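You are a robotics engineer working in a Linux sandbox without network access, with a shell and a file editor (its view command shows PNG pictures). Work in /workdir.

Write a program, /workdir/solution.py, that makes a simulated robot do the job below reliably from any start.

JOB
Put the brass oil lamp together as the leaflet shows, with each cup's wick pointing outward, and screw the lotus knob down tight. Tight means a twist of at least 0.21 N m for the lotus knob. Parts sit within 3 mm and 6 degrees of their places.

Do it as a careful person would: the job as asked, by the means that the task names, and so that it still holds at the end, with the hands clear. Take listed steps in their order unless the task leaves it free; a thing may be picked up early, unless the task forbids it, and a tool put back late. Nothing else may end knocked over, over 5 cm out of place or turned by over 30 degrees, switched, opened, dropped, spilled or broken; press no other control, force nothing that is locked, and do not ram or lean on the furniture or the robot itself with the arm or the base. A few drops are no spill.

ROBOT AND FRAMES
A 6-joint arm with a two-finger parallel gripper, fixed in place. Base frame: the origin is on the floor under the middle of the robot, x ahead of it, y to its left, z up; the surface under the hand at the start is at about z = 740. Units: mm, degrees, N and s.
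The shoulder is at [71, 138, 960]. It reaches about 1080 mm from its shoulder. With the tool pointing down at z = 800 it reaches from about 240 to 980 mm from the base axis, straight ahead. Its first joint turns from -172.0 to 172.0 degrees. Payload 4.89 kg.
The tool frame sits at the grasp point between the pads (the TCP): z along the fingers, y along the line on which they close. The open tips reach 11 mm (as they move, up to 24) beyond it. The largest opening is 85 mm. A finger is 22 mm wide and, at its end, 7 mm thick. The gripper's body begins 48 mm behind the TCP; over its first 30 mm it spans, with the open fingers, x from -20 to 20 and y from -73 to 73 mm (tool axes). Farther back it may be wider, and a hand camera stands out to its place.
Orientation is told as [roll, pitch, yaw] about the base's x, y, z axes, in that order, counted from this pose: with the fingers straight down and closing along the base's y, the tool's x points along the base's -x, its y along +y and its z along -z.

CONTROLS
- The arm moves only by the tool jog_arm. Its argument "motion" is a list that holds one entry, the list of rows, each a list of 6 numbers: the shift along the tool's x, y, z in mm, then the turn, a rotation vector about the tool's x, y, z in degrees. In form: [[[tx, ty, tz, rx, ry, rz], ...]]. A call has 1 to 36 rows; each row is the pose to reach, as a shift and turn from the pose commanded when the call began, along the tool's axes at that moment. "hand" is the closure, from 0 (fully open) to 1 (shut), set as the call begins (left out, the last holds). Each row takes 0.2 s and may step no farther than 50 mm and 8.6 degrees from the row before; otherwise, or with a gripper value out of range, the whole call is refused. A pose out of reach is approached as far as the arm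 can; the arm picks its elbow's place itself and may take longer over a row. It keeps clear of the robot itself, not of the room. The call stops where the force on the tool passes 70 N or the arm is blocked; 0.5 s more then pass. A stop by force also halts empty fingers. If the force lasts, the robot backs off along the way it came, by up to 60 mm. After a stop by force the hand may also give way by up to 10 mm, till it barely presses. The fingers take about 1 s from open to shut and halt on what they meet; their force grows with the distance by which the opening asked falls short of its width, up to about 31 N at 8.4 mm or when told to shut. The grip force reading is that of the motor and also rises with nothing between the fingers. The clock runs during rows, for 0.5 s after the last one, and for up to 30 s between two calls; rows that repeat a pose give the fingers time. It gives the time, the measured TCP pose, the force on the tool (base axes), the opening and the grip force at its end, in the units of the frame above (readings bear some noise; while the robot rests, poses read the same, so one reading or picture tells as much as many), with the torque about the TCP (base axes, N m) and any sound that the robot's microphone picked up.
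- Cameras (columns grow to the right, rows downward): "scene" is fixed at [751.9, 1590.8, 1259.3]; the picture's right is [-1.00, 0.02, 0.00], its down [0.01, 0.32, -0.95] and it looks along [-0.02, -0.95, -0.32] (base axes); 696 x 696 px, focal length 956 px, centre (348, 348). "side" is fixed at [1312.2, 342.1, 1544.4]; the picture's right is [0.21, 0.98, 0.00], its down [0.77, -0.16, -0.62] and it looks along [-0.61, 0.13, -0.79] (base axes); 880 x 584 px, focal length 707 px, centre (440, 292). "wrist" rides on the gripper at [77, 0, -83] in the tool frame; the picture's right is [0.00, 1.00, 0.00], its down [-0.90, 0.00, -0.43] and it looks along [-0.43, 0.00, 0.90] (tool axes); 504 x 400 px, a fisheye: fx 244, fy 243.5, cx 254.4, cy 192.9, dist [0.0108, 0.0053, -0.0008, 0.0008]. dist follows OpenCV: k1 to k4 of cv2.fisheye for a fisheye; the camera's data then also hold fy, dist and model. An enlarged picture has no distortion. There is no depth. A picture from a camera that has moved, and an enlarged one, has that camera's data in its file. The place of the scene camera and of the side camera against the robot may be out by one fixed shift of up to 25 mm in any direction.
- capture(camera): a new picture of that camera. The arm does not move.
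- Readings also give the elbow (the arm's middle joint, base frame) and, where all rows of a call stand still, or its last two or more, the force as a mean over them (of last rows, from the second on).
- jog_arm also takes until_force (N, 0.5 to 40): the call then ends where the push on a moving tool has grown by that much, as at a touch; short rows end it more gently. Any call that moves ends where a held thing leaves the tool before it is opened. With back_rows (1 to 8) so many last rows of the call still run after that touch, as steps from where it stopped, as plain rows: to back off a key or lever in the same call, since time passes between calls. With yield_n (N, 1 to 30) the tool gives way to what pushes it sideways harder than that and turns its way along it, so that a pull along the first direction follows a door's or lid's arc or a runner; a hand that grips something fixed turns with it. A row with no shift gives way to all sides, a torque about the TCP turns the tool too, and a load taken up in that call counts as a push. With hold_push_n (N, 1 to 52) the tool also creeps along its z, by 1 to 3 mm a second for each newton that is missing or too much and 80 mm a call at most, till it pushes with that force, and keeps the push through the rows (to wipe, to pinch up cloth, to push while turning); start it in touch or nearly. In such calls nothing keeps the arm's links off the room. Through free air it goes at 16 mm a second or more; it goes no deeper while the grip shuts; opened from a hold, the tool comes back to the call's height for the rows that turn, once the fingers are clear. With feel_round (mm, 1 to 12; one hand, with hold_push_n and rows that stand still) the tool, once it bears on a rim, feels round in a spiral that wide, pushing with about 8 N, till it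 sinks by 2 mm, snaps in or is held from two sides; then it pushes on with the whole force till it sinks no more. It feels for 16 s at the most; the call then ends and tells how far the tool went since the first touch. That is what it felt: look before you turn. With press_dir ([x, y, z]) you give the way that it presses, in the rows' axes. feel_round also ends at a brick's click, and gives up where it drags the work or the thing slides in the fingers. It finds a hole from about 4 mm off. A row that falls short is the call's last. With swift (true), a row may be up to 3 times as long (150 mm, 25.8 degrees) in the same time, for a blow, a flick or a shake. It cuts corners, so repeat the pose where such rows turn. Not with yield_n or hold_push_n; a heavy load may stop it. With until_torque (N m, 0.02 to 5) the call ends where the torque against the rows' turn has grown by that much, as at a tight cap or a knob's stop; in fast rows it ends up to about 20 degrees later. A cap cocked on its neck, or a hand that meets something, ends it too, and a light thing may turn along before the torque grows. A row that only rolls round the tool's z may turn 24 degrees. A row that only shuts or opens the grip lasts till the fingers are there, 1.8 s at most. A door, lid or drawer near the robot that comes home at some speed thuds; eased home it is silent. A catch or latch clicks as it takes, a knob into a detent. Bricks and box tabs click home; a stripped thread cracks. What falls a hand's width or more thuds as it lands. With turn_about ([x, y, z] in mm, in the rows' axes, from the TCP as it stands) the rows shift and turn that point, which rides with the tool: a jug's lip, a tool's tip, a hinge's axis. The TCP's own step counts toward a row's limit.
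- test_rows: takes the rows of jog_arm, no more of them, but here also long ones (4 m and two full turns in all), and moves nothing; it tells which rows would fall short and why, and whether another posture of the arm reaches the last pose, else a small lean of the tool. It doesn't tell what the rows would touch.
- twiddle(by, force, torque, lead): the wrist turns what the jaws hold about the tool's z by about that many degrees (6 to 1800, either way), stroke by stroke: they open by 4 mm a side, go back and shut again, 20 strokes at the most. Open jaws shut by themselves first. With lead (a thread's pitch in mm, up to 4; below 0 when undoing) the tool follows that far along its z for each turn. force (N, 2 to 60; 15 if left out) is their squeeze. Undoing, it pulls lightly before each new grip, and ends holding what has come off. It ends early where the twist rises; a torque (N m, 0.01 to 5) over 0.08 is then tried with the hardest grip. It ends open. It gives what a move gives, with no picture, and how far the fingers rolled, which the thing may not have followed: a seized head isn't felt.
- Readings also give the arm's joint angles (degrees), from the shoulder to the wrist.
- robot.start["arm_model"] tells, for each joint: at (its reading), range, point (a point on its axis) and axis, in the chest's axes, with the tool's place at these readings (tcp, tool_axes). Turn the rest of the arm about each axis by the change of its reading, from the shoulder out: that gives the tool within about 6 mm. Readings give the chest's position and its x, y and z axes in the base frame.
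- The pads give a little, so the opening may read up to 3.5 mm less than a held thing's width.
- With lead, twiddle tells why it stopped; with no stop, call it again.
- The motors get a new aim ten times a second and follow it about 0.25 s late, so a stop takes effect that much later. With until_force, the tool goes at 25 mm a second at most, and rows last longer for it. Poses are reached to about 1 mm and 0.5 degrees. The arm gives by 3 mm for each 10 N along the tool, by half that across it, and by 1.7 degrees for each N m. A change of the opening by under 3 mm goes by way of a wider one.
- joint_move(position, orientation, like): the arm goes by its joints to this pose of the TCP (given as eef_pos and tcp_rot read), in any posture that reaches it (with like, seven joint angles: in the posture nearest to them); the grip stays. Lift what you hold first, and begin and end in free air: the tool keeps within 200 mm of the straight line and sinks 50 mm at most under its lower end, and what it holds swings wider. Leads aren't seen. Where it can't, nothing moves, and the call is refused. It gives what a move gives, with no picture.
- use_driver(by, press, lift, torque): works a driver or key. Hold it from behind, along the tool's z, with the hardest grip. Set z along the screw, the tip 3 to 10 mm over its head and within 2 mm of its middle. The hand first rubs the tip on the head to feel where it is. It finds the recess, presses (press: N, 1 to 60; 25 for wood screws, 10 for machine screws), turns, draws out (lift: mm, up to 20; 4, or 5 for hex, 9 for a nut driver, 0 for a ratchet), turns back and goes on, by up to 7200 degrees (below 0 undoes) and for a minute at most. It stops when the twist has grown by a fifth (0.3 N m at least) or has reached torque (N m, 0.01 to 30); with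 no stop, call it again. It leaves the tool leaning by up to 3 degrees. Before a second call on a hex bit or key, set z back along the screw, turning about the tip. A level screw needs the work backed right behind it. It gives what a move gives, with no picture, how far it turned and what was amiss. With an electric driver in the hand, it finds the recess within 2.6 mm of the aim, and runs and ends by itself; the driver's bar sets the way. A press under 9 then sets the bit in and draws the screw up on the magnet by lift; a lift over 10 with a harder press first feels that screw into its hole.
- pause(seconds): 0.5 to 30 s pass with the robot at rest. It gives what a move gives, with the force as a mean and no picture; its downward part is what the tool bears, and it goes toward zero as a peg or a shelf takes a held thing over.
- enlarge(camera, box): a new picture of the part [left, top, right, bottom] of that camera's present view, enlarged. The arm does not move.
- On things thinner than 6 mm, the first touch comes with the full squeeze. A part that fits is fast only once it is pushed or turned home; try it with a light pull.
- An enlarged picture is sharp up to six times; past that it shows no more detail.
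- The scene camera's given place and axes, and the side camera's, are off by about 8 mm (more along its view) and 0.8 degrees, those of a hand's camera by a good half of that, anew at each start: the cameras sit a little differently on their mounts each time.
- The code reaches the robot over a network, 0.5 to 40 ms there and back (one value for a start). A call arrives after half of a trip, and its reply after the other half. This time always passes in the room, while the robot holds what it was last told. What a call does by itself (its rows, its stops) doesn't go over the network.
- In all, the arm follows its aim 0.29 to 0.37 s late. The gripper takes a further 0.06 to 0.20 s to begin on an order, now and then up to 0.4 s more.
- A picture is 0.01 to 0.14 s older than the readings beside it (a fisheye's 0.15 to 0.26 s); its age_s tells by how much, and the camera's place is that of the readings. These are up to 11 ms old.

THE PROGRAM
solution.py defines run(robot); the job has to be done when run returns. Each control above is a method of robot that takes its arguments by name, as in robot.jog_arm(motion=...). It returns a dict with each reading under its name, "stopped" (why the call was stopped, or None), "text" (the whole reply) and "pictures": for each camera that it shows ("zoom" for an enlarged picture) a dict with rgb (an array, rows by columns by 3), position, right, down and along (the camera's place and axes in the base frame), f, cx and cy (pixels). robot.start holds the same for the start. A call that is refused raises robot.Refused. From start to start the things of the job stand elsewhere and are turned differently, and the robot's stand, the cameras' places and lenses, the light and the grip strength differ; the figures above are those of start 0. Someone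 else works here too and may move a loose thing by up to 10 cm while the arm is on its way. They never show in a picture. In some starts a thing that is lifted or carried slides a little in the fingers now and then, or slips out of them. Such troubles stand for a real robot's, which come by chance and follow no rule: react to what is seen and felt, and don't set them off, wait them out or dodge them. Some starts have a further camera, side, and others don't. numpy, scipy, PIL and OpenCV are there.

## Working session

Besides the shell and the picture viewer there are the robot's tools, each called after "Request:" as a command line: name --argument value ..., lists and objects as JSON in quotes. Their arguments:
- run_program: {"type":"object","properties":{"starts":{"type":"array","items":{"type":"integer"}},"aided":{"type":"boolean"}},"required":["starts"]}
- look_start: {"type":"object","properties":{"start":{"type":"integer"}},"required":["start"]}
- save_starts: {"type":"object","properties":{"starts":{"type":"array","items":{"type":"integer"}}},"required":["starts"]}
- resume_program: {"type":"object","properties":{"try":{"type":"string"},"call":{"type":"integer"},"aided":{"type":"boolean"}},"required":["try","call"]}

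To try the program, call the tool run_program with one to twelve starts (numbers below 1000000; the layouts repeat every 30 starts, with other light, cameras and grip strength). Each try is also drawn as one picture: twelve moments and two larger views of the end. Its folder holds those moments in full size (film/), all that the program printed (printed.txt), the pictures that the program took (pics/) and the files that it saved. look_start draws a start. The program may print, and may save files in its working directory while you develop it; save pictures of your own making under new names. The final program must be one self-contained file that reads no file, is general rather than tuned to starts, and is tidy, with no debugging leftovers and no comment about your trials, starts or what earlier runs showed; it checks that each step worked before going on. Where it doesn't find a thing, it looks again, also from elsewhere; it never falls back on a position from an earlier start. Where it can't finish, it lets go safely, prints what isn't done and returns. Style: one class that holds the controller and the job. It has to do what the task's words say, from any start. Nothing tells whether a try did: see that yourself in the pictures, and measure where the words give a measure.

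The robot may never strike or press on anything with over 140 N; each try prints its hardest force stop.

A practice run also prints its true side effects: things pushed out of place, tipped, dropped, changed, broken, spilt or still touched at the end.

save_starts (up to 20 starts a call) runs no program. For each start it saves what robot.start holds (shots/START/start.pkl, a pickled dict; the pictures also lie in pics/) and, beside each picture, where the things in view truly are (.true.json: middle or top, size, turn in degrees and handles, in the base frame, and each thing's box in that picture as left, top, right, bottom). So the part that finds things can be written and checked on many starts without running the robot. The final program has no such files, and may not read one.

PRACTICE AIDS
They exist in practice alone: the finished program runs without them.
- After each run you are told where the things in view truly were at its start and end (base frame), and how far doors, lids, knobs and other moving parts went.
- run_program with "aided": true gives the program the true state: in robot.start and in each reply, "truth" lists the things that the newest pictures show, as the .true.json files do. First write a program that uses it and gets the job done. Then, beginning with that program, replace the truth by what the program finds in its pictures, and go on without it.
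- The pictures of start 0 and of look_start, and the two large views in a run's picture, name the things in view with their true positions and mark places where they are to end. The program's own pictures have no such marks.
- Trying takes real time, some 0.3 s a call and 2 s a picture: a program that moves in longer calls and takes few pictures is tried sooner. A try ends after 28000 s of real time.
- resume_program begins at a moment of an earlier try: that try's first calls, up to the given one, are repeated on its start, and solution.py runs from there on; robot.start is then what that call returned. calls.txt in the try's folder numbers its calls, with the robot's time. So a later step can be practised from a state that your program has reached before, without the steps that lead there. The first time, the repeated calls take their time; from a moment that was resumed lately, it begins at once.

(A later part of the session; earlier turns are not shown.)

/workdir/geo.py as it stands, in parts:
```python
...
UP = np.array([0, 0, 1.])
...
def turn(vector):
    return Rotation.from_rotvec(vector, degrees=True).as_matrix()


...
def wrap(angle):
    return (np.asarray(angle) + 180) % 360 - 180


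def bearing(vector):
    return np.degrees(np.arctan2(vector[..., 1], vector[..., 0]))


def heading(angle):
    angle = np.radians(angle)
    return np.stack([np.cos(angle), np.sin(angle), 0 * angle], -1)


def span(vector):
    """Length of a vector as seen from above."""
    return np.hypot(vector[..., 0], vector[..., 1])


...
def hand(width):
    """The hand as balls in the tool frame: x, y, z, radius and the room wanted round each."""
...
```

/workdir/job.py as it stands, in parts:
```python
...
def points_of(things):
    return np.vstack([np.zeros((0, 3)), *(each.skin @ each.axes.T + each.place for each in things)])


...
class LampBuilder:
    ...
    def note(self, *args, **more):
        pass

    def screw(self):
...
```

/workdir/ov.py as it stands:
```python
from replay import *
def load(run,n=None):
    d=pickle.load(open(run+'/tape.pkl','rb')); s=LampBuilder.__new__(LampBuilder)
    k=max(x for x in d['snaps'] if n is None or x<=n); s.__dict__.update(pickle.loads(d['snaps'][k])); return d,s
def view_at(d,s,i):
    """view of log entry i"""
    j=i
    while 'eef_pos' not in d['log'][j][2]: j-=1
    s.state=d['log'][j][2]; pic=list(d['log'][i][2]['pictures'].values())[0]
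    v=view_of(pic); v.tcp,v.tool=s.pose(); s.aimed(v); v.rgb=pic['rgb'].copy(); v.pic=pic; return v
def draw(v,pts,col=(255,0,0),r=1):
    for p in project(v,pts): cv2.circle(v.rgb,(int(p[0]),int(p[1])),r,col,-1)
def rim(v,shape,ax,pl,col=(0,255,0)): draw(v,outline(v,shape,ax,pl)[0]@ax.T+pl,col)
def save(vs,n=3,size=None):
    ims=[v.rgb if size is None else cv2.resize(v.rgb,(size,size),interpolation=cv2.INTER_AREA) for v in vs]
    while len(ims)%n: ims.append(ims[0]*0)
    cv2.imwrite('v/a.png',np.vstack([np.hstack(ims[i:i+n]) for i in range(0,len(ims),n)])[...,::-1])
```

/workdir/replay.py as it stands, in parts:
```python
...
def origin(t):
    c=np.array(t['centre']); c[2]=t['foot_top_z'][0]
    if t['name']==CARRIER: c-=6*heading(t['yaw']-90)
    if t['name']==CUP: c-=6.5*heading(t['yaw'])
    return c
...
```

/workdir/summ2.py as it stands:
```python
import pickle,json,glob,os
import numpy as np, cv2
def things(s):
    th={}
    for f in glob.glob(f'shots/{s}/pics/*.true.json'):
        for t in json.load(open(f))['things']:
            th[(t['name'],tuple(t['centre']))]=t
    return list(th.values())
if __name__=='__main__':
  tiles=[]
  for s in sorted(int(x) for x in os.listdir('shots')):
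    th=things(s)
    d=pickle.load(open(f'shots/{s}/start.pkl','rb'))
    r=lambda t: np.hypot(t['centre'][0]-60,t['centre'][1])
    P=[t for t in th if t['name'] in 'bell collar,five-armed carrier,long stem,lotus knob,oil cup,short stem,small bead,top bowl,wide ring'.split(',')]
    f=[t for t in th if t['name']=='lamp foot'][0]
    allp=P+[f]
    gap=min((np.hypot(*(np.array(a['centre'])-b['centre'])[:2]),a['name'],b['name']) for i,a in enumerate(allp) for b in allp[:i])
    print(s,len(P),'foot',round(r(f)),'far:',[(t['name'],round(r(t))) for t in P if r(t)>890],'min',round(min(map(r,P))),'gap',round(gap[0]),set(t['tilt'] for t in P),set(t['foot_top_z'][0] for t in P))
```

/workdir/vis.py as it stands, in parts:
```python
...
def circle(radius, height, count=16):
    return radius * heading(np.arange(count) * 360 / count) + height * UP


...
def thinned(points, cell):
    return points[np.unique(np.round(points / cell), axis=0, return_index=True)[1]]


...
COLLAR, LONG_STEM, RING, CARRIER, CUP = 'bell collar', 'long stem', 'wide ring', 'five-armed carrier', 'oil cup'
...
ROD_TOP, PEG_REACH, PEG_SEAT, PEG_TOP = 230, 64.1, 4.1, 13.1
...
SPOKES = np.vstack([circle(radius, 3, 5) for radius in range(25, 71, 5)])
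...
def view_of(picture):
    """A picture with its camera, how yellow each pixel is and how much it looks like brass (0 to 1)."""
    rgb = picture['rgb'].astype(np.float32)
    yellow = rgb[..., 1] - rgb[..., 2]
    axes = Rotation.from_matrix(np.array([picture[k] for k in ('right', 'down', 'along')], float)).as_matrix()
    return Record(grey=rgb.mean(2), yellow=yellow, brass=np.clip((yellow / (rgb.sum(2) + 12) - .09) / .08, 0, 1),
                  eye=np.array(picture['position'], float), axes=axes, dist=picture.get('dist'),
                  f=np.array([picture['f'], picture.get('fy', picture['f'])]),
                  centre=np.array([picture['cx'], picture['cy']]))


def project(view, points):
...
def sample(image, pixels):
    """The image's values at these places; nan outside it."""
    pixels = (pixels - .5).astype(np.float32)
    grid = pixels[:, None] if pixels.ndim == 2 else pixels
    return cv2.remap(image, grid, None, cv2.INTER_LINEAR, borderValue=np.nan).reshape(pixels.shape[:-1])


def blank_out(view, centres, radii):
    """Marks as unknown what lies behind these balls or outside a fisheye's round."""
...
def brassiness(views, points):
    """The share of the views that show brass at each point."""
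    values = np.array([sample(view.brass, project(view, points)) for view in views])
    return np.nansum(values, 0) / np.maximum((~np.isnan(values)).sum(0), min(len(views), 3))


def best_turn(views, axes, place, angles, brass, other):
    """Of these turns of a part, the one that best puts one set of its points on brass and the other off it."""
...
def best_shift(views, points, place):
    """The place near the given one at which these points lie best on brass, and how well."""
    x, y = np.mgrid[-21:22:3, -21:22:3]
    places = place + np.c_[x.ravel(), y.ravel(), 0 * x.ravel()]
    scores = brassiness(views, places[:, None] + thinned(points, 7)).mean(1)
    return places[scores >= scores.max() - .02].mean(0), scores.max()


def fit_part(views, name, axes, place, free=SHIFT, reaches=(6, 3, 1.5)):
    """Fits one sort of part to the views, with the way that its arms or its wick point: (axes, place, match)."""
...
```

View /workdir/start0/pics/000_side.png

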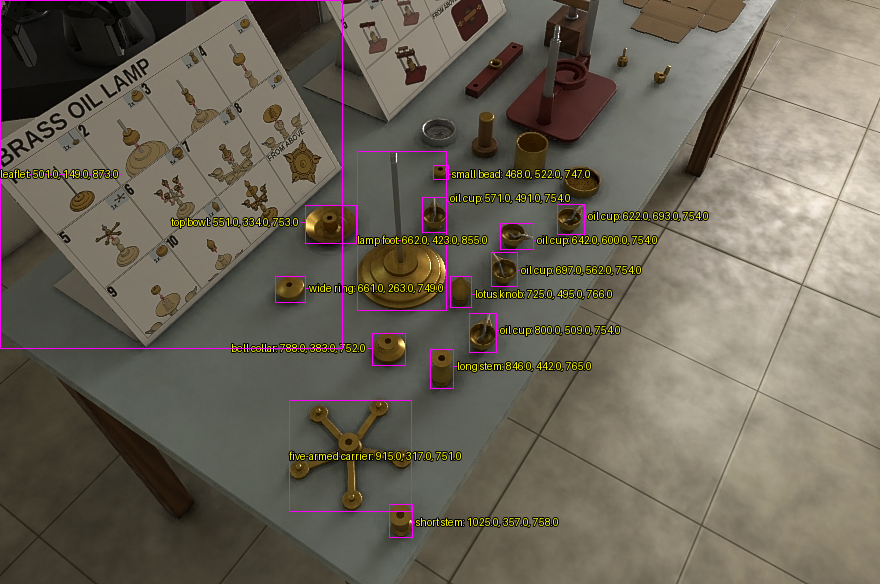

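View /workdir/v/a.png

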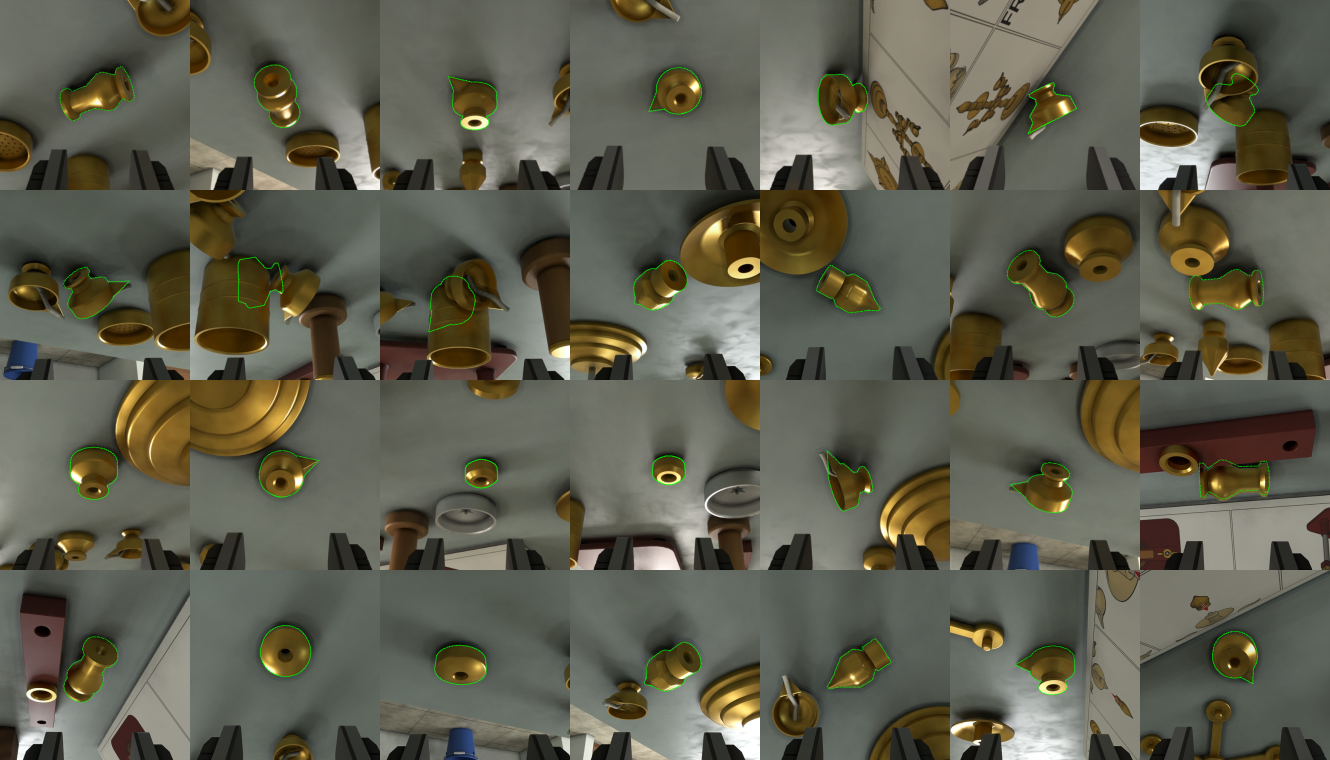

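```bash
cd /workdir && cat t19.py; echo ----; cat t10.py; echo ----; cat feas3.py; echo ---; tail -32 runs/022_start8/log.txt | cut -c1-260
```

```text
from ov import *
import glob
for run in sorted(glob.glob('runs/02[123]_start*')):
    d=pickle.load(open(run+'/tape.pkl','rb')); s=LampBuilder.__new__(LampBuilder); s.__dict__.update(pickle.loads(d['snaps'][min(d['snaps'])]))
    post=None
    for n,k,r in d['log'][:100]:
        for t in r.get('truth') or []:
            off={'press barrel':(-115,-27.6),'star die':(-125,142),'wooden piston':(-115,57.4)}.get(t['name'])
            if off: post=np.array(t['centre'])+turn(t['yaw']*UP)@[*off,0]; yaw=t['yaw']
    c=s.cloud; hi=c[c[:,2]>s.foot[2]+35]; cnt=cKDTree(hi).query_ball_point(hi,30,return_length=True)
    tall=hi[cnt>=25]
    parts=np.array([p.place for p in s.loose if p.name])
    dp=np.array([span(tall-p).min() if len(tall) else 999 for p in parts])
    print(run[5:],len(c),len(hi),len(tall),'post gap',None if post is None or not len(tall) else (round(span(tall-post).min()),round(span(tall-(post+turn(yaw*UP)@[-132,0,0])).min()),'post-foot',round(span(post-s.foot)),'post-part',round(span(parts-post).min())),'nearest part',round(dp.min()), 'other tall', None if post is None else int((span(tall-post)>230).sum()))
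----
from ov import *
import time
for f in sys.argv[1:]:
    run,n,st,above,zooms,tr=pickle.load(open(f,'rb'))
    s=LampBuilder.__new__(LampBuilder); s.__dict__.update(st)
    t0=time.time()
    places=s.brass_spots(above); things=s.name_parts(places,zooms)
    o=[]
    for t in tr:
        if t['name'] in KIT and t['foot_top_z'][0]<745:
            p=min(things,key=lambda p:span(p.place-origin(t))); i=np.argmin([span(q-origin(t)) for q in places])
            sc=sorted(((f[2],n) for n,f in s.notes[1][i].items()),reverse=True)+[(0,'')]
            o.append(f"{'' if p.name==t['name'] else 'BAD '}{t['name'][-5:]} {span(places[i]-origin(t)):.0f}/{span(p.place-origin(t)):.1f} {sc[0][0]:.2f}>{sc[1][0]:.2f}")
    print(f,f'{time.time()-t0:.0f}s',len(places),'; '.join(o))
----
import sys; from feas2 import *
def detail(s,obs,place,axes,balls):
    swing,bend,roll,c,r=posture(place[None],axes[None]); c=np.r_[c[0],place+balls[:,:3]@axes.T]; r=np.r_[r,balls[:,3]]
    d,i=obs.query(c); g=d-r; k=(g/np.r_[np.full(46,15),balls[:,4]]).argmin()
    nm='upper' if k<16 else 'elbow' if k<20 else 'fore' if k<37 else 'wrist' if k<46 else 'hand'+str(balls[k-46,:3].round())
    return f'bend {bend[0]:.0f} {nm} gap {g[k]:.0f} at {obs.data[i[k]].round()}'
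for a in sys.argv[1:]:
    st,name=a.split(':'); s,nl=world(int(st)); k=KIT[name]; print('start',st,'foot',s.foot)
    for p in [p for p in s.loose if p.name==name]:
        s.loose=[q for q in s.loose if q is p or ORDER.index(q.name)>ORDER.index(name) or q.name==name]
        obs=s.obstacles(but=p); rows=[]
        d=np.abs(wrap(YAWS-bearing(p.axes[:,0]))); ok=(d<37)|(d>143)|(name!=CUP)
        for t in (0,12,-12,28,-28,36,48,60,72):
            off,ax=grip_pose(k,YAWS,np.full(len(YAWS),t)); r=s.room(obs,p.place+off,ax,hand(k.width+14))-9*~ok; i=r.argmax()
            rows.append((r[i],f'   t{t} yaw{wrap(YAWS[i]-bearing(p.place-SHOULDER)):.0f} {r[i]:.2f} '+detail(s,obs,p.place+off[i],ax[i],hand(k.width+14))))
        if name!=CUP or max(rows)[0]<1.2: print(name,p.place.round(),round(span(p.place-SHOULDER)),'yaw rel',wrap(bearing(p.axes[:,0])-bearing(p.place-SHOULDER)).round()); print('\n'.join(x for r,x in rows if r>-8))
---
[313 519s] placed  0 884.0
[313 519s] plan top bowl room 1.0 tilt 0 yaw 30.0 end 0.0
[315 522s] seen [0.14, 0.28, 0.0] 0.91 dyaw 0.0
[317 527s] gripped 20.6 23.0 [0.0, 0.5, 1.0]
[318 527s] held [0.51, 0.0, -0.02] [0.0, -0.2, 0.0] 0.8 tr 0 0.0
[323 534s] held [0.51, 0.0, 0.05] [0.0, -0.1, 0.0] 0.69 tr 0 0.0 same=0.69
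[324 534s] lamp [-0.04, 0.12, 0.0] -0.0 0.7 s[0.5, 0.7, 6.6] s[-0.4, -0.2, 5.5]
[327 539s] entered [0.6, 0.1, -6.1] [0.4, 0.1, -1.1] 
[328 542s] slid [0.1, 1.0, 4.7] [0.1, -0.6, -1.7] 
[329 543s] lowered [0.2, 0.2, 0.0] [-0.4, 0.2, 1.4]  push=3.79
[331 546s] placed  0 920.0
[331 546s] plan small bead room 1.0 tilt 0 yaw 60.0 end 0.0
[335 552s] seen [0.24, 0.65, 0.0] 0.82 dyaw 0.0
[337 557s] gripped 24.0 23.0 [0.6, 0.2, 0.6]
[338 557s] held [-0.92, 0.0, 1.56] [0.0, 0.8, -0.0] 0.7 tr 0 0.0
[343 563s] held [-1.33, 0.0, 1.15] [0.0, -16.4, -0.0] 0.34 tr 0 -0.0 same=0.35
[344 563s] lamp [-0.06, 0.44, 0.0] 0.0 0.7 s[-0.2, 0.4, 6.4]
[346 568s] entered [-0.1, -0.5, -5.3] [-0.3, -0.4, -0.6] 
[347 569s] slid [-0.4, 0.4, 3.5] [0.0, 0.3, -0.5] 
[348 570s] lowered [-0.0, -0.4, -0.1] [-0.8, 0.0, 3.7]  push=2.66
[350 573s] placed  0 946.0
[350 573s] plan lotus knob room 1.0 tilt 0 yaw 60.0 end 0.0
[352 576s] seen [-0.1, 0.51, 0.0] 0.37 dyaw 0.0
[354 583s] gripped 28.4 23.0 [0.5, -0.2, 0.2]
[355 583s] held [-0.81, 0.0, 1.34] [-0.0, 1.6, -0.0] 0.55 tr 0 0.0
[360 590s] held [-1.81, 0.0, 3.82] [-0.0, 4.0, -0.0] 0.46 tr 0 0.0 same=0.42
[361 590s] lamp [-0.07, -0.07, 0.0] 0.1 0.7 s[0.8, -0.5, 7.4] s[-0.0, -0.7, 5.4] s[-0.0, 0.2, 3.0]
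[365 596s] entered [-0.3, 0.0, -2.7] [0.7, -0.4, -2.6] stopped in row 7:
[366 662s] twiddle text=None torque=[0.01, -0.02, -0.04]
[367 726s] twiddle text=None torque=[-0.01, 0.02, -0.02]
[368 762s] twiddle text=the twist at the wrist rose to the torque asked for torque=[0.03, -0.01, 0.0]
[369 763s] placed  0 960.0
```

```bash
cd /workdir && python3 - <<'E'
import pickle,json
d=pickle.load(open('runs/022_start8/tape.pkl','rb'))
for n,k,r in d['log']:
    if n=='twiddle': print(k, r['text'][:700]); print({a:b for a,b in r.items() if a not in('text','truth','pictures')})
print(d['start']['arm_model'])
print(sorted(set(t['name'] for t in d['truth'])))
print([t for t in d['truth'] if t['name']=='leaflet'][0])
E
ls shots | tr '\n' ' '; ls shots/0 shots/0/pics stocks
```

```text
{'by': 1080, 'force': 30, 'torque': 0.26, 'lead': 1.25} clock: 661.7
eef_pos: [615.0, 470.4, 1001.5]
tcp_rot: [-0.1, 0.0, -120.6]
wrist_force: [0.7, -0.2, 0.3]
mean force: [-0.04, 0.23, -0.05]
wrist_torque: [0.01, -0.02, -0.04]
gripper_width: 42.3
grasp_force: 0.0
joint angles: [29.7, 32.8, 0.0, 67.9, 100.7, 89.9, 150.3]
elbow: [258.3, 121.5, 1316.4]
chest position: [-0.1, 0.1, 960.1]
chest axes: [[1.0, 0.0, 0.0], [0.0, 1.0, 0.0], [0.0, 0.0, 1.0]]
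fingers rolled: 1080.0
strokes: 7
{'stopped': None, 'clock': 661.7, 'eef_pos': [615.0, 470.4, 1001.5], 'tcp_rot': [-0.1, 0.0, -120.6], 'wrist_force': [0.7, -0.2, 0.3], 'mean force': [-0.04, 0.23, -0.05], 'wrist_torque': [0.01, -0.02, -0.04], 'gripper_width': 42.3, 'grasp_force': 0.0, 'joint angles': [29.7, 32.8, 0.0, 67.9, 100.7, 89.9, 150.3], 'elbow': [258.3, 121.5, 1316.4], 'chest position': [-0.1, 0.1, 960.1], 'chest axes': [[1.0, 0.0, 0.0], [0.0, 1.0, 0.0], [0.0, 0.0, 1.0]], 'fingers rolled': 1080.0, 'strokes': 7}
{'by': 1080, 'force': 30, 'torque': 0.26, 'lead': 1.25} clock: 726.3
eef_pos: [615.3, 469.8, 999.0]
tcp_rot: [-0.6, 0.6, -120.6]
wrist_force: [0.7, -0.4, 0.1]
mean force: [0.02, -0.13, 0.16]
wrist_torque: [-0.01, 0.02, -0.02]
gripper_width: 42.8
grasp_force: 0.0
joint angles: [29.3, 32.6, 0.0, 68.8, 101.6, 89.1, 150.0]
elbow: [255.7, 122.5, 1316.4]
chest position: [-0.1, 0.1, 960.1]
chest axes: [[1.0, 0.0, 0.0], [0.0, 1.0, 0.0], [0.0, 0.0, 1.0]]
fingers rolled: 900.0
strokes: 6
{'stopped': None, 'clock': 726.3, 'eef_pos': [615.3, 469.8, 999.0], 'tcp_rot': [-0.6, 0.6, -120.6], 'wrist_force': [0.7, -0.4, 0.1], 'mean force': [0.02, -0.13, 0.16], 'wrist_torque': [-0.01, 0.02, -0.02], 'gripper_width': 42.8, 'grasp_force': 0.0, 'joint angles': [29.3, 32.6, 0.0, 68.8, 101.6, 89.1, 150.0], 'elbow': [255.7, 122.5, 1316.4], 'chest position': [-0.1, 0.1, 960.1], 'chest axes': [[1.0, 0.0, 0.0], [0.0, 1.0, 0.0], [0.0, 0.0, 1.0]], 'fingers rolled': 900.0, 'strokes': 6}
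{'by': 1080, 'force': 30, 'torque': 0.26, 'lead': 1.25} clock: 761.8
eef_pos: [615.0, 469.8, 999.0]
tcp_rot: [0.7, -0.1, 35.8]
wrist_force: [0.2, 0.6, 0.3]
mean force: [-0.36, -0.33, 0.1]
wrist_torque: [0.03, -0.01, 0.0]
gripper_width: 42.8
grasp_force: 0.0
joint angles: [29.4, 32.7, 0.0, 68.5, 101.2, 89.3, -6.3]
elbow: [260.1, 118.6, 1318.9]
chest position: [-0.1, 0.1, 960.1]
chest axes: [[1.0, 0.0, 0.0], [0.0, 1.0, 0.0], [0.0, 0.0, 1.0]]
fingers rolled: 181.0
strokes: 4
stopped: the twist at the wrist rose to the torque asked for
{'stopped': 'the twist at the wrist rose to the torque asked for', 'clock': 761.8, 'eef_pos': [615.0, 469.8, 999.0], 'tcp_rot': [0.7, -0.1, 35.8], 'wrist_force': [0.2, 0.6, 0.3], 'mean force': [-0.36, -0.33, 0.1], 'wrist_torque': [0.03, -0.01, 0.0], 'gripper_width': 42.8, 'grasp_force': 0.0, 'joint angles': [29.4, 32.7, 0.0, 68.5, 101.2, 89.3, -6.3], 'elbow': [260.1, 118.6, 1318.9], 'chest position': [-0.1, 0.1, 960.1], 'chest axes': [[1.0, 0.0, 0.0], [0.0, 1.0, 0.0], [0.0, 0.0, 1.0]], 'fingers rolled': 181.0, 'strokes': 4}
{'at': [33.03, 2.06, 0.0, 101.89, 103.95, 90.0, 33.03], 'range': [[-170.0, 170.0], [-95.0, 112.0], [0.0, 0.0], [2.0, 164.0], [-66.0, 273.0], [-170.0, 170.0], [-175.0, 175.0]], 'point': [[60.0, 0.0, 0.0], [-15.2, 115.7, 0.0], [-15.2, 115.7, 0.0], [69.0, 14.2, 424.7], [388.0, 221.6, 330.2], [318.7, 328.0, 330.2], [402.6, 382.5, 230.2]], 'axis': [[0.0, 0.0, 1.0], [-0.5451, 0.8384, 0.0], [0.0, 0.0, 0.0], [-0.5451, 0.8384, 0.0], [0.5451, -0.8384, 0.0], [-0.8384, -0.5451, 0.0], [-0.0001, 0.0, -1.0]], 'slides': [False, False, False, False, False, False, False], 'tcp': [402.6, 382.6, 88.1], 'tool_axes': [[-1.0, 0.0, 0.0001], [0.0, 1.0, 0.0], [-0.0001, 0.0, -1.0]]}
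['bell collar', 'brass die', 'five-armed carrier', 'lamp foot', 'leaflet', 'long stem', 'lotus knob', 'oil cup', 'press barrel', 'short stem', 'small bead', 'star die', 'top bowl', 'wide ring', 'wooden piston']
{'name': 'leaflet', 'centre': [452.0, 85.0, 873.0], 'size': [420.0, 193.0, 265.0], 'yaw': 134.0, 'tilt': 0, 'foot_top_z': [740.0, 1005.0]}
0 1 10 11 12 13 14 15 16 17 19 2 20 21 22 23 24 25 26 27 28 29 3 4 48 5 6 7 8 9 shots/0:
pics
start.pkl

shots/0/pics:
000_scene.json
000_scene.png
000_scene.true.json
000_side.json
000_side.png
000_side.true.json
000_wrist.json
000_wrist.png
000_wrist.true.json

stocks:
021_start21_308.pkl
021_start21_345.pkl
021_start21_380.pkl
021_start21_97.pkl
021_start3_302.pkl
021_start3_337.pkl
021_start3_392.pkl
021_start3_96.pkl
021_start6_137.pkl
021_start6_334.pkl
021_start6_363.pkl
021_start6_94.pkl
```

```bash
cd /workdir && sed -n 12,42p runs/022_start2/log.txt | cut -c1-200; cat feas2.py | head -30
```

```text
[119 163s] placed  0 770.0
[119 163s] plan long stem room 1.0 tilt 36 yaw 120.0 end 0.0
[121 168s] seen [-0.18, 0.22, 0.0] 0.75 dyaw 0.0
[123 173s] gripped 24.0 23.1 [0.1, -0.3, -0.1]
[124 173s] held [0.19, 0.0, -0.45] [0.0, -0.4, -0.0] 0.44 tr 1 0.0
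[129 179s] held [2.22, 0.0, 5.45] [0.0, -4.4, -0.0] 0.67 tr 4 -7.0 same=0.11
[130 179s] lamp [0.36, -0.15, 0.0] 0.0 0.87 s[1.4, -1.6, 7.3] s[1.3, 2.2, 6.0] s[-0.6, 0.4, 2.8] s[-0.7, -0.3, 0.2]
[135 186s] entered [0.5, -0.3, -5.5] [0.0, 0.0, -1.2] 
[136 193s] slid [-0.5, 1.5, 5.6] [0.2, -0.2, 3.1] 
[137 194s] lowered [-0.0, 1.5, 5.4] [-2.0, 5.1, 13.4]  push=14.49
[137 194s] TROUBLE text=the long stem did not go home
[139 198s] TROUBLE text=stopped in row 5: the held thing left the tool; the commanded pose is now the measured one
[151 217s] lamp [-0.09, -0.26, 0.0] 0.0 0.78
[184 238s] stock WRONG None [357.0, 662.3, 739.7] 0.0 top bowl [354.0, 662.0, 756.0] -103.0 13 10
[184 238s] TROUBLE text=the long stem was not found
"""feasibility of all grips with the true layout"""
import pickle,sys,numpy as np,glob,json
exec(open('geo.py').read()+open('vis.py').read()+open('job.py').read())
from summ2 import things
from replay import origin
TILTS=np.array([0,6,-6,12,-12,20,-20,28,-28,36,42,48,54,60.]); YAWS=np.arange(0,360,6.)
def grip_pose(k,yaw,tilt):
    axes=tool_axes(yaw,tilt); tilt=np.asarray(tilt)[...,None]
    tip=(k.floor+11*np.abs(np.sin(np.radians(tilt))))*UP+np.clip(tilt/6,-6.5,6.5)*heading(yaw)
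    return tip-finger_tip(k.width)*axes[...,2],axes
def sheet(t,foot):
    n=heading(t['yaw']+90); c=np.array(t['centre'])
    if (foot-c)@n<0: n=-n
    a,h=np.meshgrid(np.linspace(-210,210,70),np.linspace(0,265,50)); a=a.reshape(-1,1); h=h.reshape(-1,1)
    return c*[1,1,0]+a*heading(t['yaw'])+(740+h)*UP+n*(-52+(265-h)/np.tan(np.radians(61)))
def world(st):
    th=things(st); s=LampBuilder.__new__(LampBuilder)
    s.foot=origin([t for t in th if t['name']=='lamp foot'][0])
    s.sheets=np.vstack([np.zeros((0,3))]+[sheet(t,s.foot) for t in th if t['name']=='leaflet'])
    s.clutter=np.vstack([np.zeros((0,3))]+[np.vstack([circle(t['size'][0]/2,z,24) for z in np.arange(745,t['foot_top_z'][1]+1,5)])+np.array(t['centre'])*[1,1,0] for t in th if t['name'] not in KIT and t['name'] not in('leaflet','lamp foot')])
    s.loose=[Record(name=t['name'],place=origin(t),axes=turn((t['yaw']-90*(t['name']==CARRIER))*UP),skin=KIT[t['name']].skin) for t in th if t['name'] in KIT]
    s.built=[]; s.held=None
    return s,sum(t['name']=='leaflet' for t in th)
if __name__=='__main__':
  Y,T=[a.ravel() for a in np.meshgrid(YAWS,TILTS)]
  for st in map(int,sys.argv[1:]):
    s,nl=world(st); out=[]; z=30; far=bearing(s.foot-SHOULDER)
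    def over(obs,base,k,hs,w):
        off,ax=grip_pose(k,Y,T)
        return np.min([s.room(obs,base+off+h*UP,ax,hand(w)) for h in hs],0).reshape(len(TILTS),-1)
```

```bash
cd /workdir && cat > t21.py <<'E'
from ov import *
import glob,re
E=[];ON=[];OFF=[];CM=[];NM=[]
for run in sorted(glob.glob('runs/02[12]_start*')):
    d=pickle.load(open(run+'/tape.pkl','rb'))
    ns=[int(re.match(r'\[(\d+)',l).group(1)) for l in open(run+'/log.txt') if '] check' in l]
    for n in ns:
        ks=[k for k in d['snaps'] if k>=n]
        if not ks: continue
        s=LampBuilder.__new__(LampBuilder); s.__dict__.update(pickle.loads(d['snaps'][min(ks)]))
        if min(ks)!=n: continue
        idx=[i for i in range(n) if d['log'][i][0]=='enlarge'][-2:]
        views=[view_at(d,s,i) for i in idx]
        for v in views:
            b=hand(40); o=thinned(points_of(s.loose),6); blank_out(v,np.r_[v.tcp+b[:,:3]@v.tool.T,o],np.r_[b[:,3],np.full(len(o),2.5)])
        tr=[t for i in idx for t in d['log'][i][2]['truth'] if t['name']==CUP and t['centre'][2]>800]
        car=s.built[3]; o=[]
        ax=best_turn(views,np.eye(3),car.place,np.arange(-36.,36,2),SPOKES,SPOKES@turn(36*UP))
        o+=['arms',round(float(wrap(5*(bearing(ax[:,0])-bearing(car.axes[:,0])))/5),1)]
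        for yaw in bearing(car.axes[:,0])+np.arange(0,360,72):
            p=car.place+PEG_REACH*heading(yaw)+PEG_SEAT*UP
            t=[t for t in tr if span(origin(t)-p)<10]
            a,pl,m=fit_part(views,CUP,turn(yaw*UP),p,reaches=(3,1.5))
            ring=brassiness(views,p+circle(16,22)).mean()
            if t:
                e=wrap(bearing(a[:,0])-t[-1]['yaw']); E.append(e); CM.append((m,ring))
                o+=[f"[{e:.1f} m{m:.2f} d{span(pl-p):.1f} true {wrap(t[-1]['yaw']-bearing(origin(t[-1])-s.foot)):.0f}]"]
            else: NM.append((m,ring))
        for z0,h,L in((122,22,ON),(144,36,OFF),(144,14,OFF)):
            line=s.foot+(z0+np.linspace(.25,.8,8)[:,None]*h)*UP
            L.append(np.nanmean([sample(v.brass,project(v,line+4*heading(bearing(v.eye-line[0])))) for v in views]))
        if len(o)>5: print(run[5:],n,*o)
print('yaw err',np.round([np.mean(E),np.std(E),np.abs(E).max()],2),len(E)); print('cup',np.min(CM,0),'bare',np.max(NM,0)); print('on',min(ON),'off',max(OFF))
E
python3 t21.py; python3 t19.py
```

```text
021_start6 383 arms 0.4 [1.6 m0.46 d0.3 true -2] [0.1 m0.33 d0.6 true -3] [-0.4 m0.36 d0.2 true -3] [-0.9 m0.35 d0.7 true -1] [1.1 m0.44 d0.3 true 2]
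022_start1 269 arms -3.7 [0.2 m0.43 d0.4 true -4] [-0.3 m0.44 d0.5 true -1] [0.2 m0.33 d0.9 true -1] [0.7 m0.40 d0.3 true 2]
022_start1 289 arms -1.2 [0.7 m0.45 d0.1 true -3] [-0.3 m0.46 d0.5 true -2] [-0.3 m0.32 d0.6 true -0] [0.2 m0.33 d0.5 true -3] [0.7 m0.43 d0.1 true 2]
022_start12 319 arms -0.5 [-0.5 m0.46 d0.4 true 1] [1.0 m0.40 d0.4 true 1] [-0.0 m0.35 d1.1 true 1] [-1.0 m0.38 d0.8 true 1]
022_start12 341 arms 0.4 [-0.9 m0.45 d0.0 true 1] [1.1 m0.43 d0.5 true 1] [0.6 m0.36 d0.8 true 0] [1.2 m0.32 d0.9 true 1] [-0.9 m0.36 d1.0 true -0]
022_start4 330 arms -0.7 [0.7 m0.49 d0.6 true -2] [-1.8 m0.45 d0.4 true -2] [-0.8 m0.34 d0.6 true 2] [-0.8 m0.36 d0.6 true 1]
022_start4 369 arms 0.2 [0.8 m0.42 d0.5 true -1] [-0.2 m0.45 d0.4 true -2] [0.3 m0.34 d0.6 true 1] [0.3 m0.36 d0.7 true 2] [0.3 m0.33 d0.5 true 2]
022_start7 271 arms 0.1 [-0.1 m0.34 d0.5 true 3] [0.4 m0.43 d0.5 true -3] [-0.1 m0.42 d0.4 true -1] [0.4 m0.32 d0.7 true -1]
022_start8 272 arms 0.0 [-0.0 m0.51 d0.4 true -3] [0.5 m0.49 d0.3 true -4] [-0.0 m0.37 d0.6 true 1] [-0.0 m0.38 d0.6 true 2]
022_start8 295 arms 0.6 [-1.1 m0.41 d0.9 true -4] [1.4 m0.42 d0.7 true -4] [0.9 m0.34 d0.8 true 1] [1.9 m0.32 d0.7 true -0] [-0.1 m0.35 d1.2 true 2]
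022_start9 290 arms -3.7 [0.7 m0.52 d0.3 true -0] [0.7 m0.52 d0.2 true -1] [0.7 m0.31 d0.2 true -2] [-0.8 m0.38 d0.4 true 1]
yaw err [0.09 1.37 6.03] 100
cup [0.24846483 0.6875    ] bare [0.11736262 0.625     ]
on 1.0 off 0.7919531
021_start21 1614 1206 1145 post gap (6, 1, 'post-foot', 472, 'post-part', 216) nearest part 164 other tall 399
021_start3 725 293 264 post gap (3, 28, 'post-foot', 495, 'post-part', 241) nearest part 236 other tall 0
021_start6 1452 706 628 post gap (0, 3, 'post-foot', 471, 'post-part', 223) nearest part 149 other tall 170
022_start1 2711 1472 1340 post gap (1, 2, 'post-foot', 352, 'post-part', 200) nearest part 168 other tall 202
022_start10 303 25 0 post gap None nearest part 999 other tall 0
022_start12 298 118 100 post gap (6, 62, 'post-foot', 496, 'post-part', 269) nearest part 267 other tall 0
022_start2 491 224 198 post gap (2, 58, 'post-foot', 526, 'post-part', 206) nearest part 189 other tall 0
022_start4 572 232 194 post gap (1, 76, 'post-foot', 498, 'post-part', 186) nearest part 177 other tall 0
022_start7 656 370 323 post gap (2, 44, 'post-foot', 494, 'post-part', 231) nearest part 220 other tall 37
022_start8 1588 705 607 post gap (2, 24, 'post-foot', 398, 'post-part', 205) nearest part 179 other tall 115
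022_start9 536 270 228 post gap (2, 62, 'post-foot', 495, 'post-part', 229) nearest part 212 other tall 0
023_start13 1026 200 152 post gap (28, 42, 'post-foot', 469, 'post-part', 250) nearest part 257 other tall 32
023_start14 822 344 338 post gap (0, 3, 'post-foot', 442, 'post-part', 225) nearest part 211 other tall 0
023_start19 1618 839 800 post gap (1, 4, 'post-foot', 489, 'post-part', 195) nearest part 123 other tall 454
023_start8 1532 491 419 post gap (3, 12, 'post-foot', 398, 'post-part', 205) nearest part 191 other tall 1
```

```bash
cd /workdir && python3 - <<'E'
s=open('t21.py').read()
s=s.replace("if len(o)>5: print(run[5:],n,*o)","""if any(abs(e)>2.2 for e in E[e0:]): print(run[5:],n,*o)
        if max(OFF[-2:])>.3: print(run,n,'off',np.round(OFF[-2:],2)); VS+=[(v,s.foot+150*UP) for v in views]
        if any(abs(e)>3 for e in E[e0:]): WS+=views""").replace("car=s.built[3]; o=[]","car=s.built[3]; o=[]; e0=len(E)").replace("E=[];","VS=[];WS=[];E=[];")
s+="""
for v,p in VS[:6]:
    c=project(v,p).astype(int); v.rgb=cv2.resize(v.pic['rgb'][max(c[1]-70,0):c[1]+70,max(c[0]-70,0):c[0]+70],(400,400))
print(WS[0].rgb.shape)
save([v for v,p in VS[:4]]+WS[:4],4,400)
"""
open('t21b.py','w').write(s)
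E
python3 t21b.py
```

```text
runs/021_start21 179 off [0.29 0.56]
021_start21 200 arms 0.8 [-2.3 m0.33 d0.3 true -0]
runs/021_start21 200 off [0.28 0.66]
021_start21 225 arms 0.9 [-5.4 m0.27 d0.7 true 0] [0.6 m0.33 d0.6 true 1]
runs/021_start21 225 off [0.27 0.72]
021_start21 246 arms 0.0 [-6.0 m0.27 d1.1 true -0] [-0.5 m0.39 d1.4 true -0] [1.0 m0.51 d0.3 true 1]
runs/021_start21 246 off [0.28 0.68]
runs/021_start3 197 off [0.27 0.57]
runs/021_start3 221 off [0.25 0.34]
runs/021_start3 247 off [0.32 0.75]
runs/021_start6 216 off [0.23 0.56]
runs/021_start6 238 off [0.18 0.3 ]
021_start6 262 arms -0.6 [-2.4 m0.28 d0.9 true -3] [0.1 m0.35 d0.1 true 1]
runs/021_start6 262 off [0.28 0.66]
runs/021_start6 282 off [0.23 0.6 ]
runs/021_start6 383 off [0.21 0.52]
runs/022_start1 183 off [0.2  0.73]
runs/022_start1 204 off [0.25 0.7 ]
runs/022_start1 227 off [0.23 0.74]
runs/022_start1 249 off [0.25 0.7 ]
runs/022_start1 269 off [0.22 0.65]
runs/022_start1 289 off [0.19 0.61]
runs/022_start12 232 off [0.44 0.79]
runs/022_start12 254 off [0.36 0.47]
runs/022_start12 278 off [0.4  0.75]
runs/022_start12 299 off [0.38 0.72]
runs/022_start12 319 off [0.39 0.62]
runs/022_start12 341 off [0.36 0.64]
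runs/022_start4 196 off [0.18 0.4 ]
runs/022_start4 219 off [0.17 0.4 ]
runs/022_start4 240 off [0.21 0.54]
022_start4 307 arms -1.0 [0.0 m0.33 d0.3 true -1] [-3.0 m0.38 d0.9 true -2] [-0.5 m0.38 d1.0 true 2]
runs/022_start4 307 off [0.21 0.54]
runs/022_start4 330 off [0.17 0.47]
runs/022_start4 369 off [0.16 0.45]
runs/022_start7 184 off [0.15 0.31]
runs/022_start7 207 off [0.14 0.34]
022_start7 228 arms 0.9 [0.6 m0.32 d0.9 true -3] [4.1 m0.30 d0.9 true -1]
runs/022_start7 228 off [0.19 0.61]
runs/022_start7 249 off [0.18 0.54]
runs/022_start7 271 off [0.13 0.41]
runs/022_start8 178 off [0.19 0.42]
runs/022_start8 202 off [0.29 0.67]
022_start8 226 arms -0.8 [2.8 m0.32 d0.3 true -4] [0.8 m0.31 d0.5 true -3]
runs/022_start8 226 off [0.27 0.71]
runs/022_start8 249 off [0.25 0.62]
runs/022_start8 272 off [0.24 0.53]
runs/022_start8 295 off [0.2  0.51]
runs/022_start9 197 off [0.22 0.47]
runs/022_start9 221 off [0.18 0.44]
runs/022_start9 243 off [0.29 0.64]
runs/022_start9 267 off [0.26 0.33]
yaw err [0.09 1.37 6.03] 100
cup [0.24846483 0.6875    ] bare [0.11736262 0.625     ]
on 1.0 off 0.7919531
(400, 400, 3)
```

View /workdir/v/a.png

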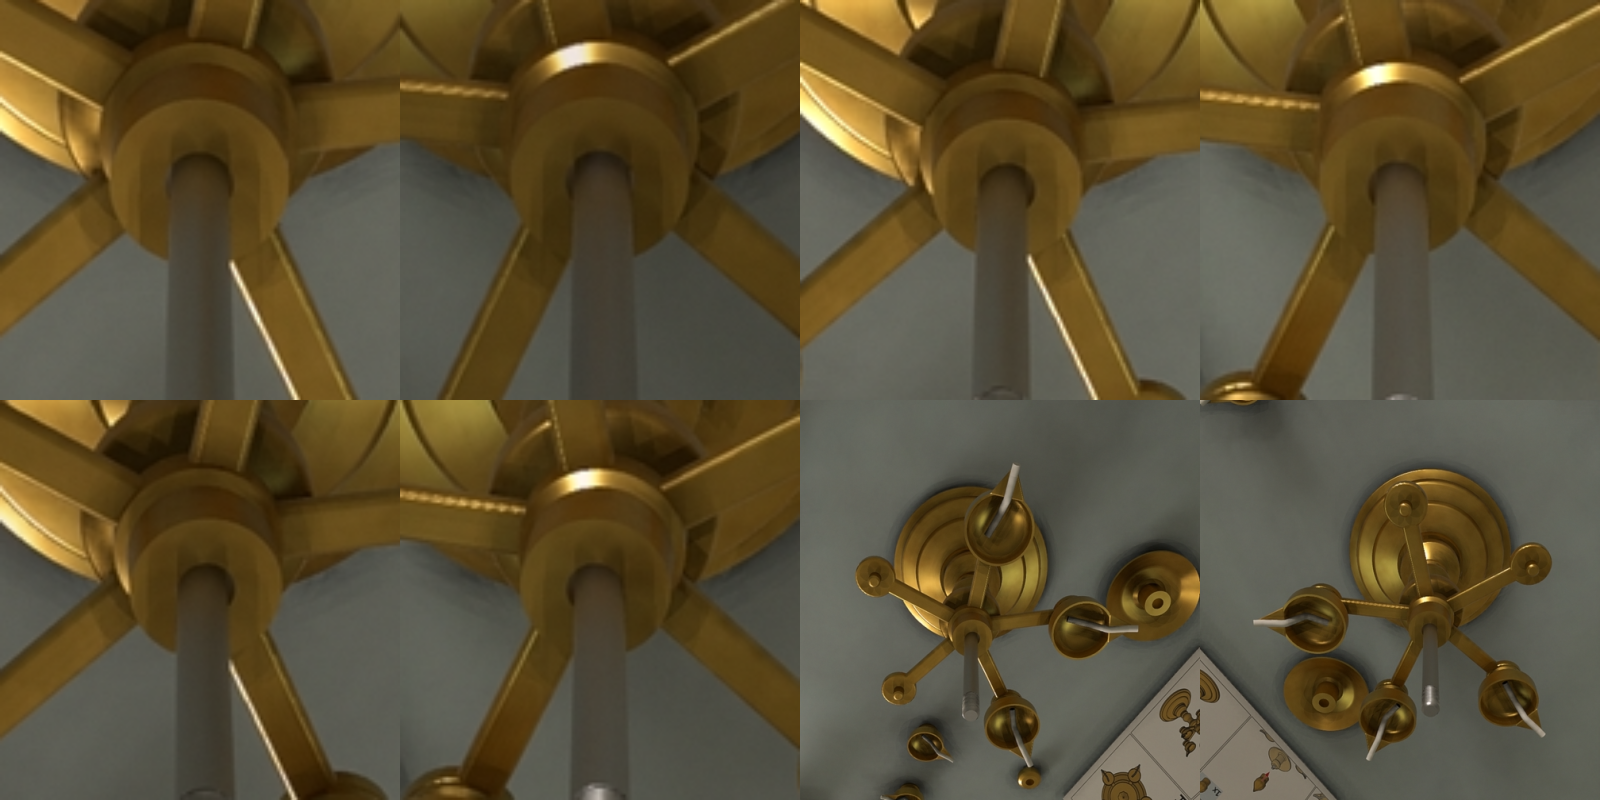

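```bash
cd /workdir
cp job.py old/job_v1.py; cp vis.py old/vis_v1.py
python3 - <<'E'
s=open('vis.py').read()
s=s.replace('''    """A picture with its camera, how yellow each pixel is and how much it looks like brass (0 to 1)."""
    rgb = picture['rgb'].astype(np.float32)
    yellow = rgb[..., 1] - rgb[..., 2]
''','''    """A picture with its camera; for each pixel how yellow it is, also as a tint, and how like brass (0 to 1)."""
    rgb = picture['rgb'].astype(np.float32)
    yellow = rgb[..., 1] - rgb[..., 2]
    tint = yellow / (rgb.sum(2) + 12)
''').replace("brass=np.clip((yellow / (rgb.sum(2) + 12) - .09) / .08, 0, 1),","tint=tint, brass=np.clip((tint - .09) / .08, 0, 1),")
s=s.replace("scores = brassiness(views, places[:, None] + thinned(points, 7)).mean(1)","scores = brassiness(views, places[:, None] + thinned(points, 7)).mean(1) - (span(places - place) / 70) ** 2")
open('vis.py','w').write(s)
E
cat > t22.py <<'E'
from ov import *
import glob,re
for run in sorted(glob.glob('runs/02[12]_start*')):
    d=pickle.load(open(run+'/tape.pkl','rb')); ON=[];OFF=[];F=[]
    ns=[int(re.match(r'\[(\d+)',l).group(1)) for l in open(run+'/log.txt') if '] check' in l]
    for n in ns:
        if n not in d['snaps']: continue
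        s=LampBuilder.__new__(LampBuilder); s.__dict__.update(pickle.loads(d['snaps'][n]))
        for i in [i for i in range(n) if d['log'][i][0]=='enlarge'][-2:]:
            v=view_at(d,s,i)
            for z0,h,L in((122,22,ON),(144,14,OFF),(144,10,OFF)):
                line=s.foot+(z0+np.linspace(.3,.8,8)[:,None]*h)*UP
                L.append(np.median(sample(v.tint,project(v,line+4*heading(bearing(v.eye-line[0]))))))
            F.append(np.nanmedian(sample(v.tint,project(v,s.foot+circle(50,14)))))
    if ON: print(run,'on',np.round([min(ON),max(ON)],3),'off',np.round([min(OFF),max(OFF)],3),'foot',np.round([min(F),max(F)],3))
E
python3 t22.py; python3 t20.py 1
```

```text
runs/021_start21 on [0.227 0.241] off [0.099 0.191] foot [0.223 0.239]
runs/021_start3 on [0.244 0.248] off [0.1   0.188] foot [0.233 0.241]
runs/021_start6 on [0.235 0.244] off [0.113 0.171] foot [0.228 0.236]
runs/022_start1 on [0.226 0.246] off [0.124 0.191] foot [0.228 0.24 ]
runs/022_start12 on [0.247 0.26 ] off [0.117 0.188] foot [0.239 0.246]
runs/022_start4 on [0.231 0.242] off [0.095 0.173] foot [0.228 0.235]
runs/022_start7 on [0.234 0.243] off [0.089 0.169] foot [0.228 0.238]
runs/022_start8 on [0.238 0.251] off [0.102 0.174] foot [0.226 0.234]
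runs/022_start9 on [0.24  0.248] off [0.07  0.185] foot [0.23  0.241]
023_start13 long stem 4 tilt 95 94 err [-0.3  0.3 -0.4] match 0.71 low -0.5 1.7s (np.float64(0.31), 'short stem') spout z 0.84
023_start13 oil cup 4 tilt 178 179 err [ 0.4  0.1 -0.9] match 0.6 low 0.3 1.5s (np.float64(0.29), 'wide ring') spout z 0.01
023_start13 oil cup 4 tilt 68 69 err [ 0.2  0.5 -0.5] match 0.68 low -0.9 1.5s (np.float64(0.24), 'wide ring') spout z 0.74
023_start14 oil cup 4 tilt 65 65 err [-0.1 -0.2 -0.3] match 0.47 low -0.6 2.0s (np.float64(0.19), 'wide ring') spout z -0.33
023_start14 oil cup 4 tilt 68 86 err [19.2 14.3  0.5] match 0.12 low -5.2 1.7s (np.float64(0.14), 'lotus knob') spout z 0.81
023_start14 lotus knob 4 tilt 94 94 err [ 0.4 -0.2 -0.1] match 0.6 low -0.5 1.6s (np.float64(0.25), 'small bead') spout z -0.41
023_start19 long stem 4 tilt 95 95 err [-0.3  0.2 -0. ] match 0.68 low -0.6 1.9s (np.float64(0.26), 'short stem') spout z -0.96
023_start19 oil cup 4 tilt 178 179 err [-0.2  0.4 -0.1] match 0.69 low 0.4 1.4s (np.float64(0.32), 'wide ring') spout z 0.03
023_start19 small bead 4 tilt 180 1 err [ 0.3 -0.4  0.2] match 0.81 low 0.1 0.5s (np.float64(0.29), 'short stem') spout z -0.0
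023_start19 oil cup 4 tilt 65 66 err [ 0.2  0.2 -0. ] match 0.7 low -0.4 1.7s (np.float64(0.27), 'wide ring') spout z -0.33
023_start8 long stem 4 tilt 95 94 err [ 0.4  0.  -0. ] match 0.68 low -0.5 1.2s (np.float64(0.29), 'short stem') spout z -0.71
023_start8 wide ring 4 tilt 180 1 err [-0.2 -0.2 -0.2] match 0.78 low -0.3 0.9s (np.float64(0.32), 'oil cup') spout z -0.03
023_start8 lotus knob 4 tilt 94 94 err [-0.5  0.   0. ] match 0.68 low -0.3 1.7s (np.float64(0.31), 'short stem') spout z -0.63
023_start8 oil cup 4 tilt 178 179 err [-0.   0.4 -0.4] match 0.66 low 0.6 1.5s (np.float64(0.27), 'wide ring') spout z 0.01
```

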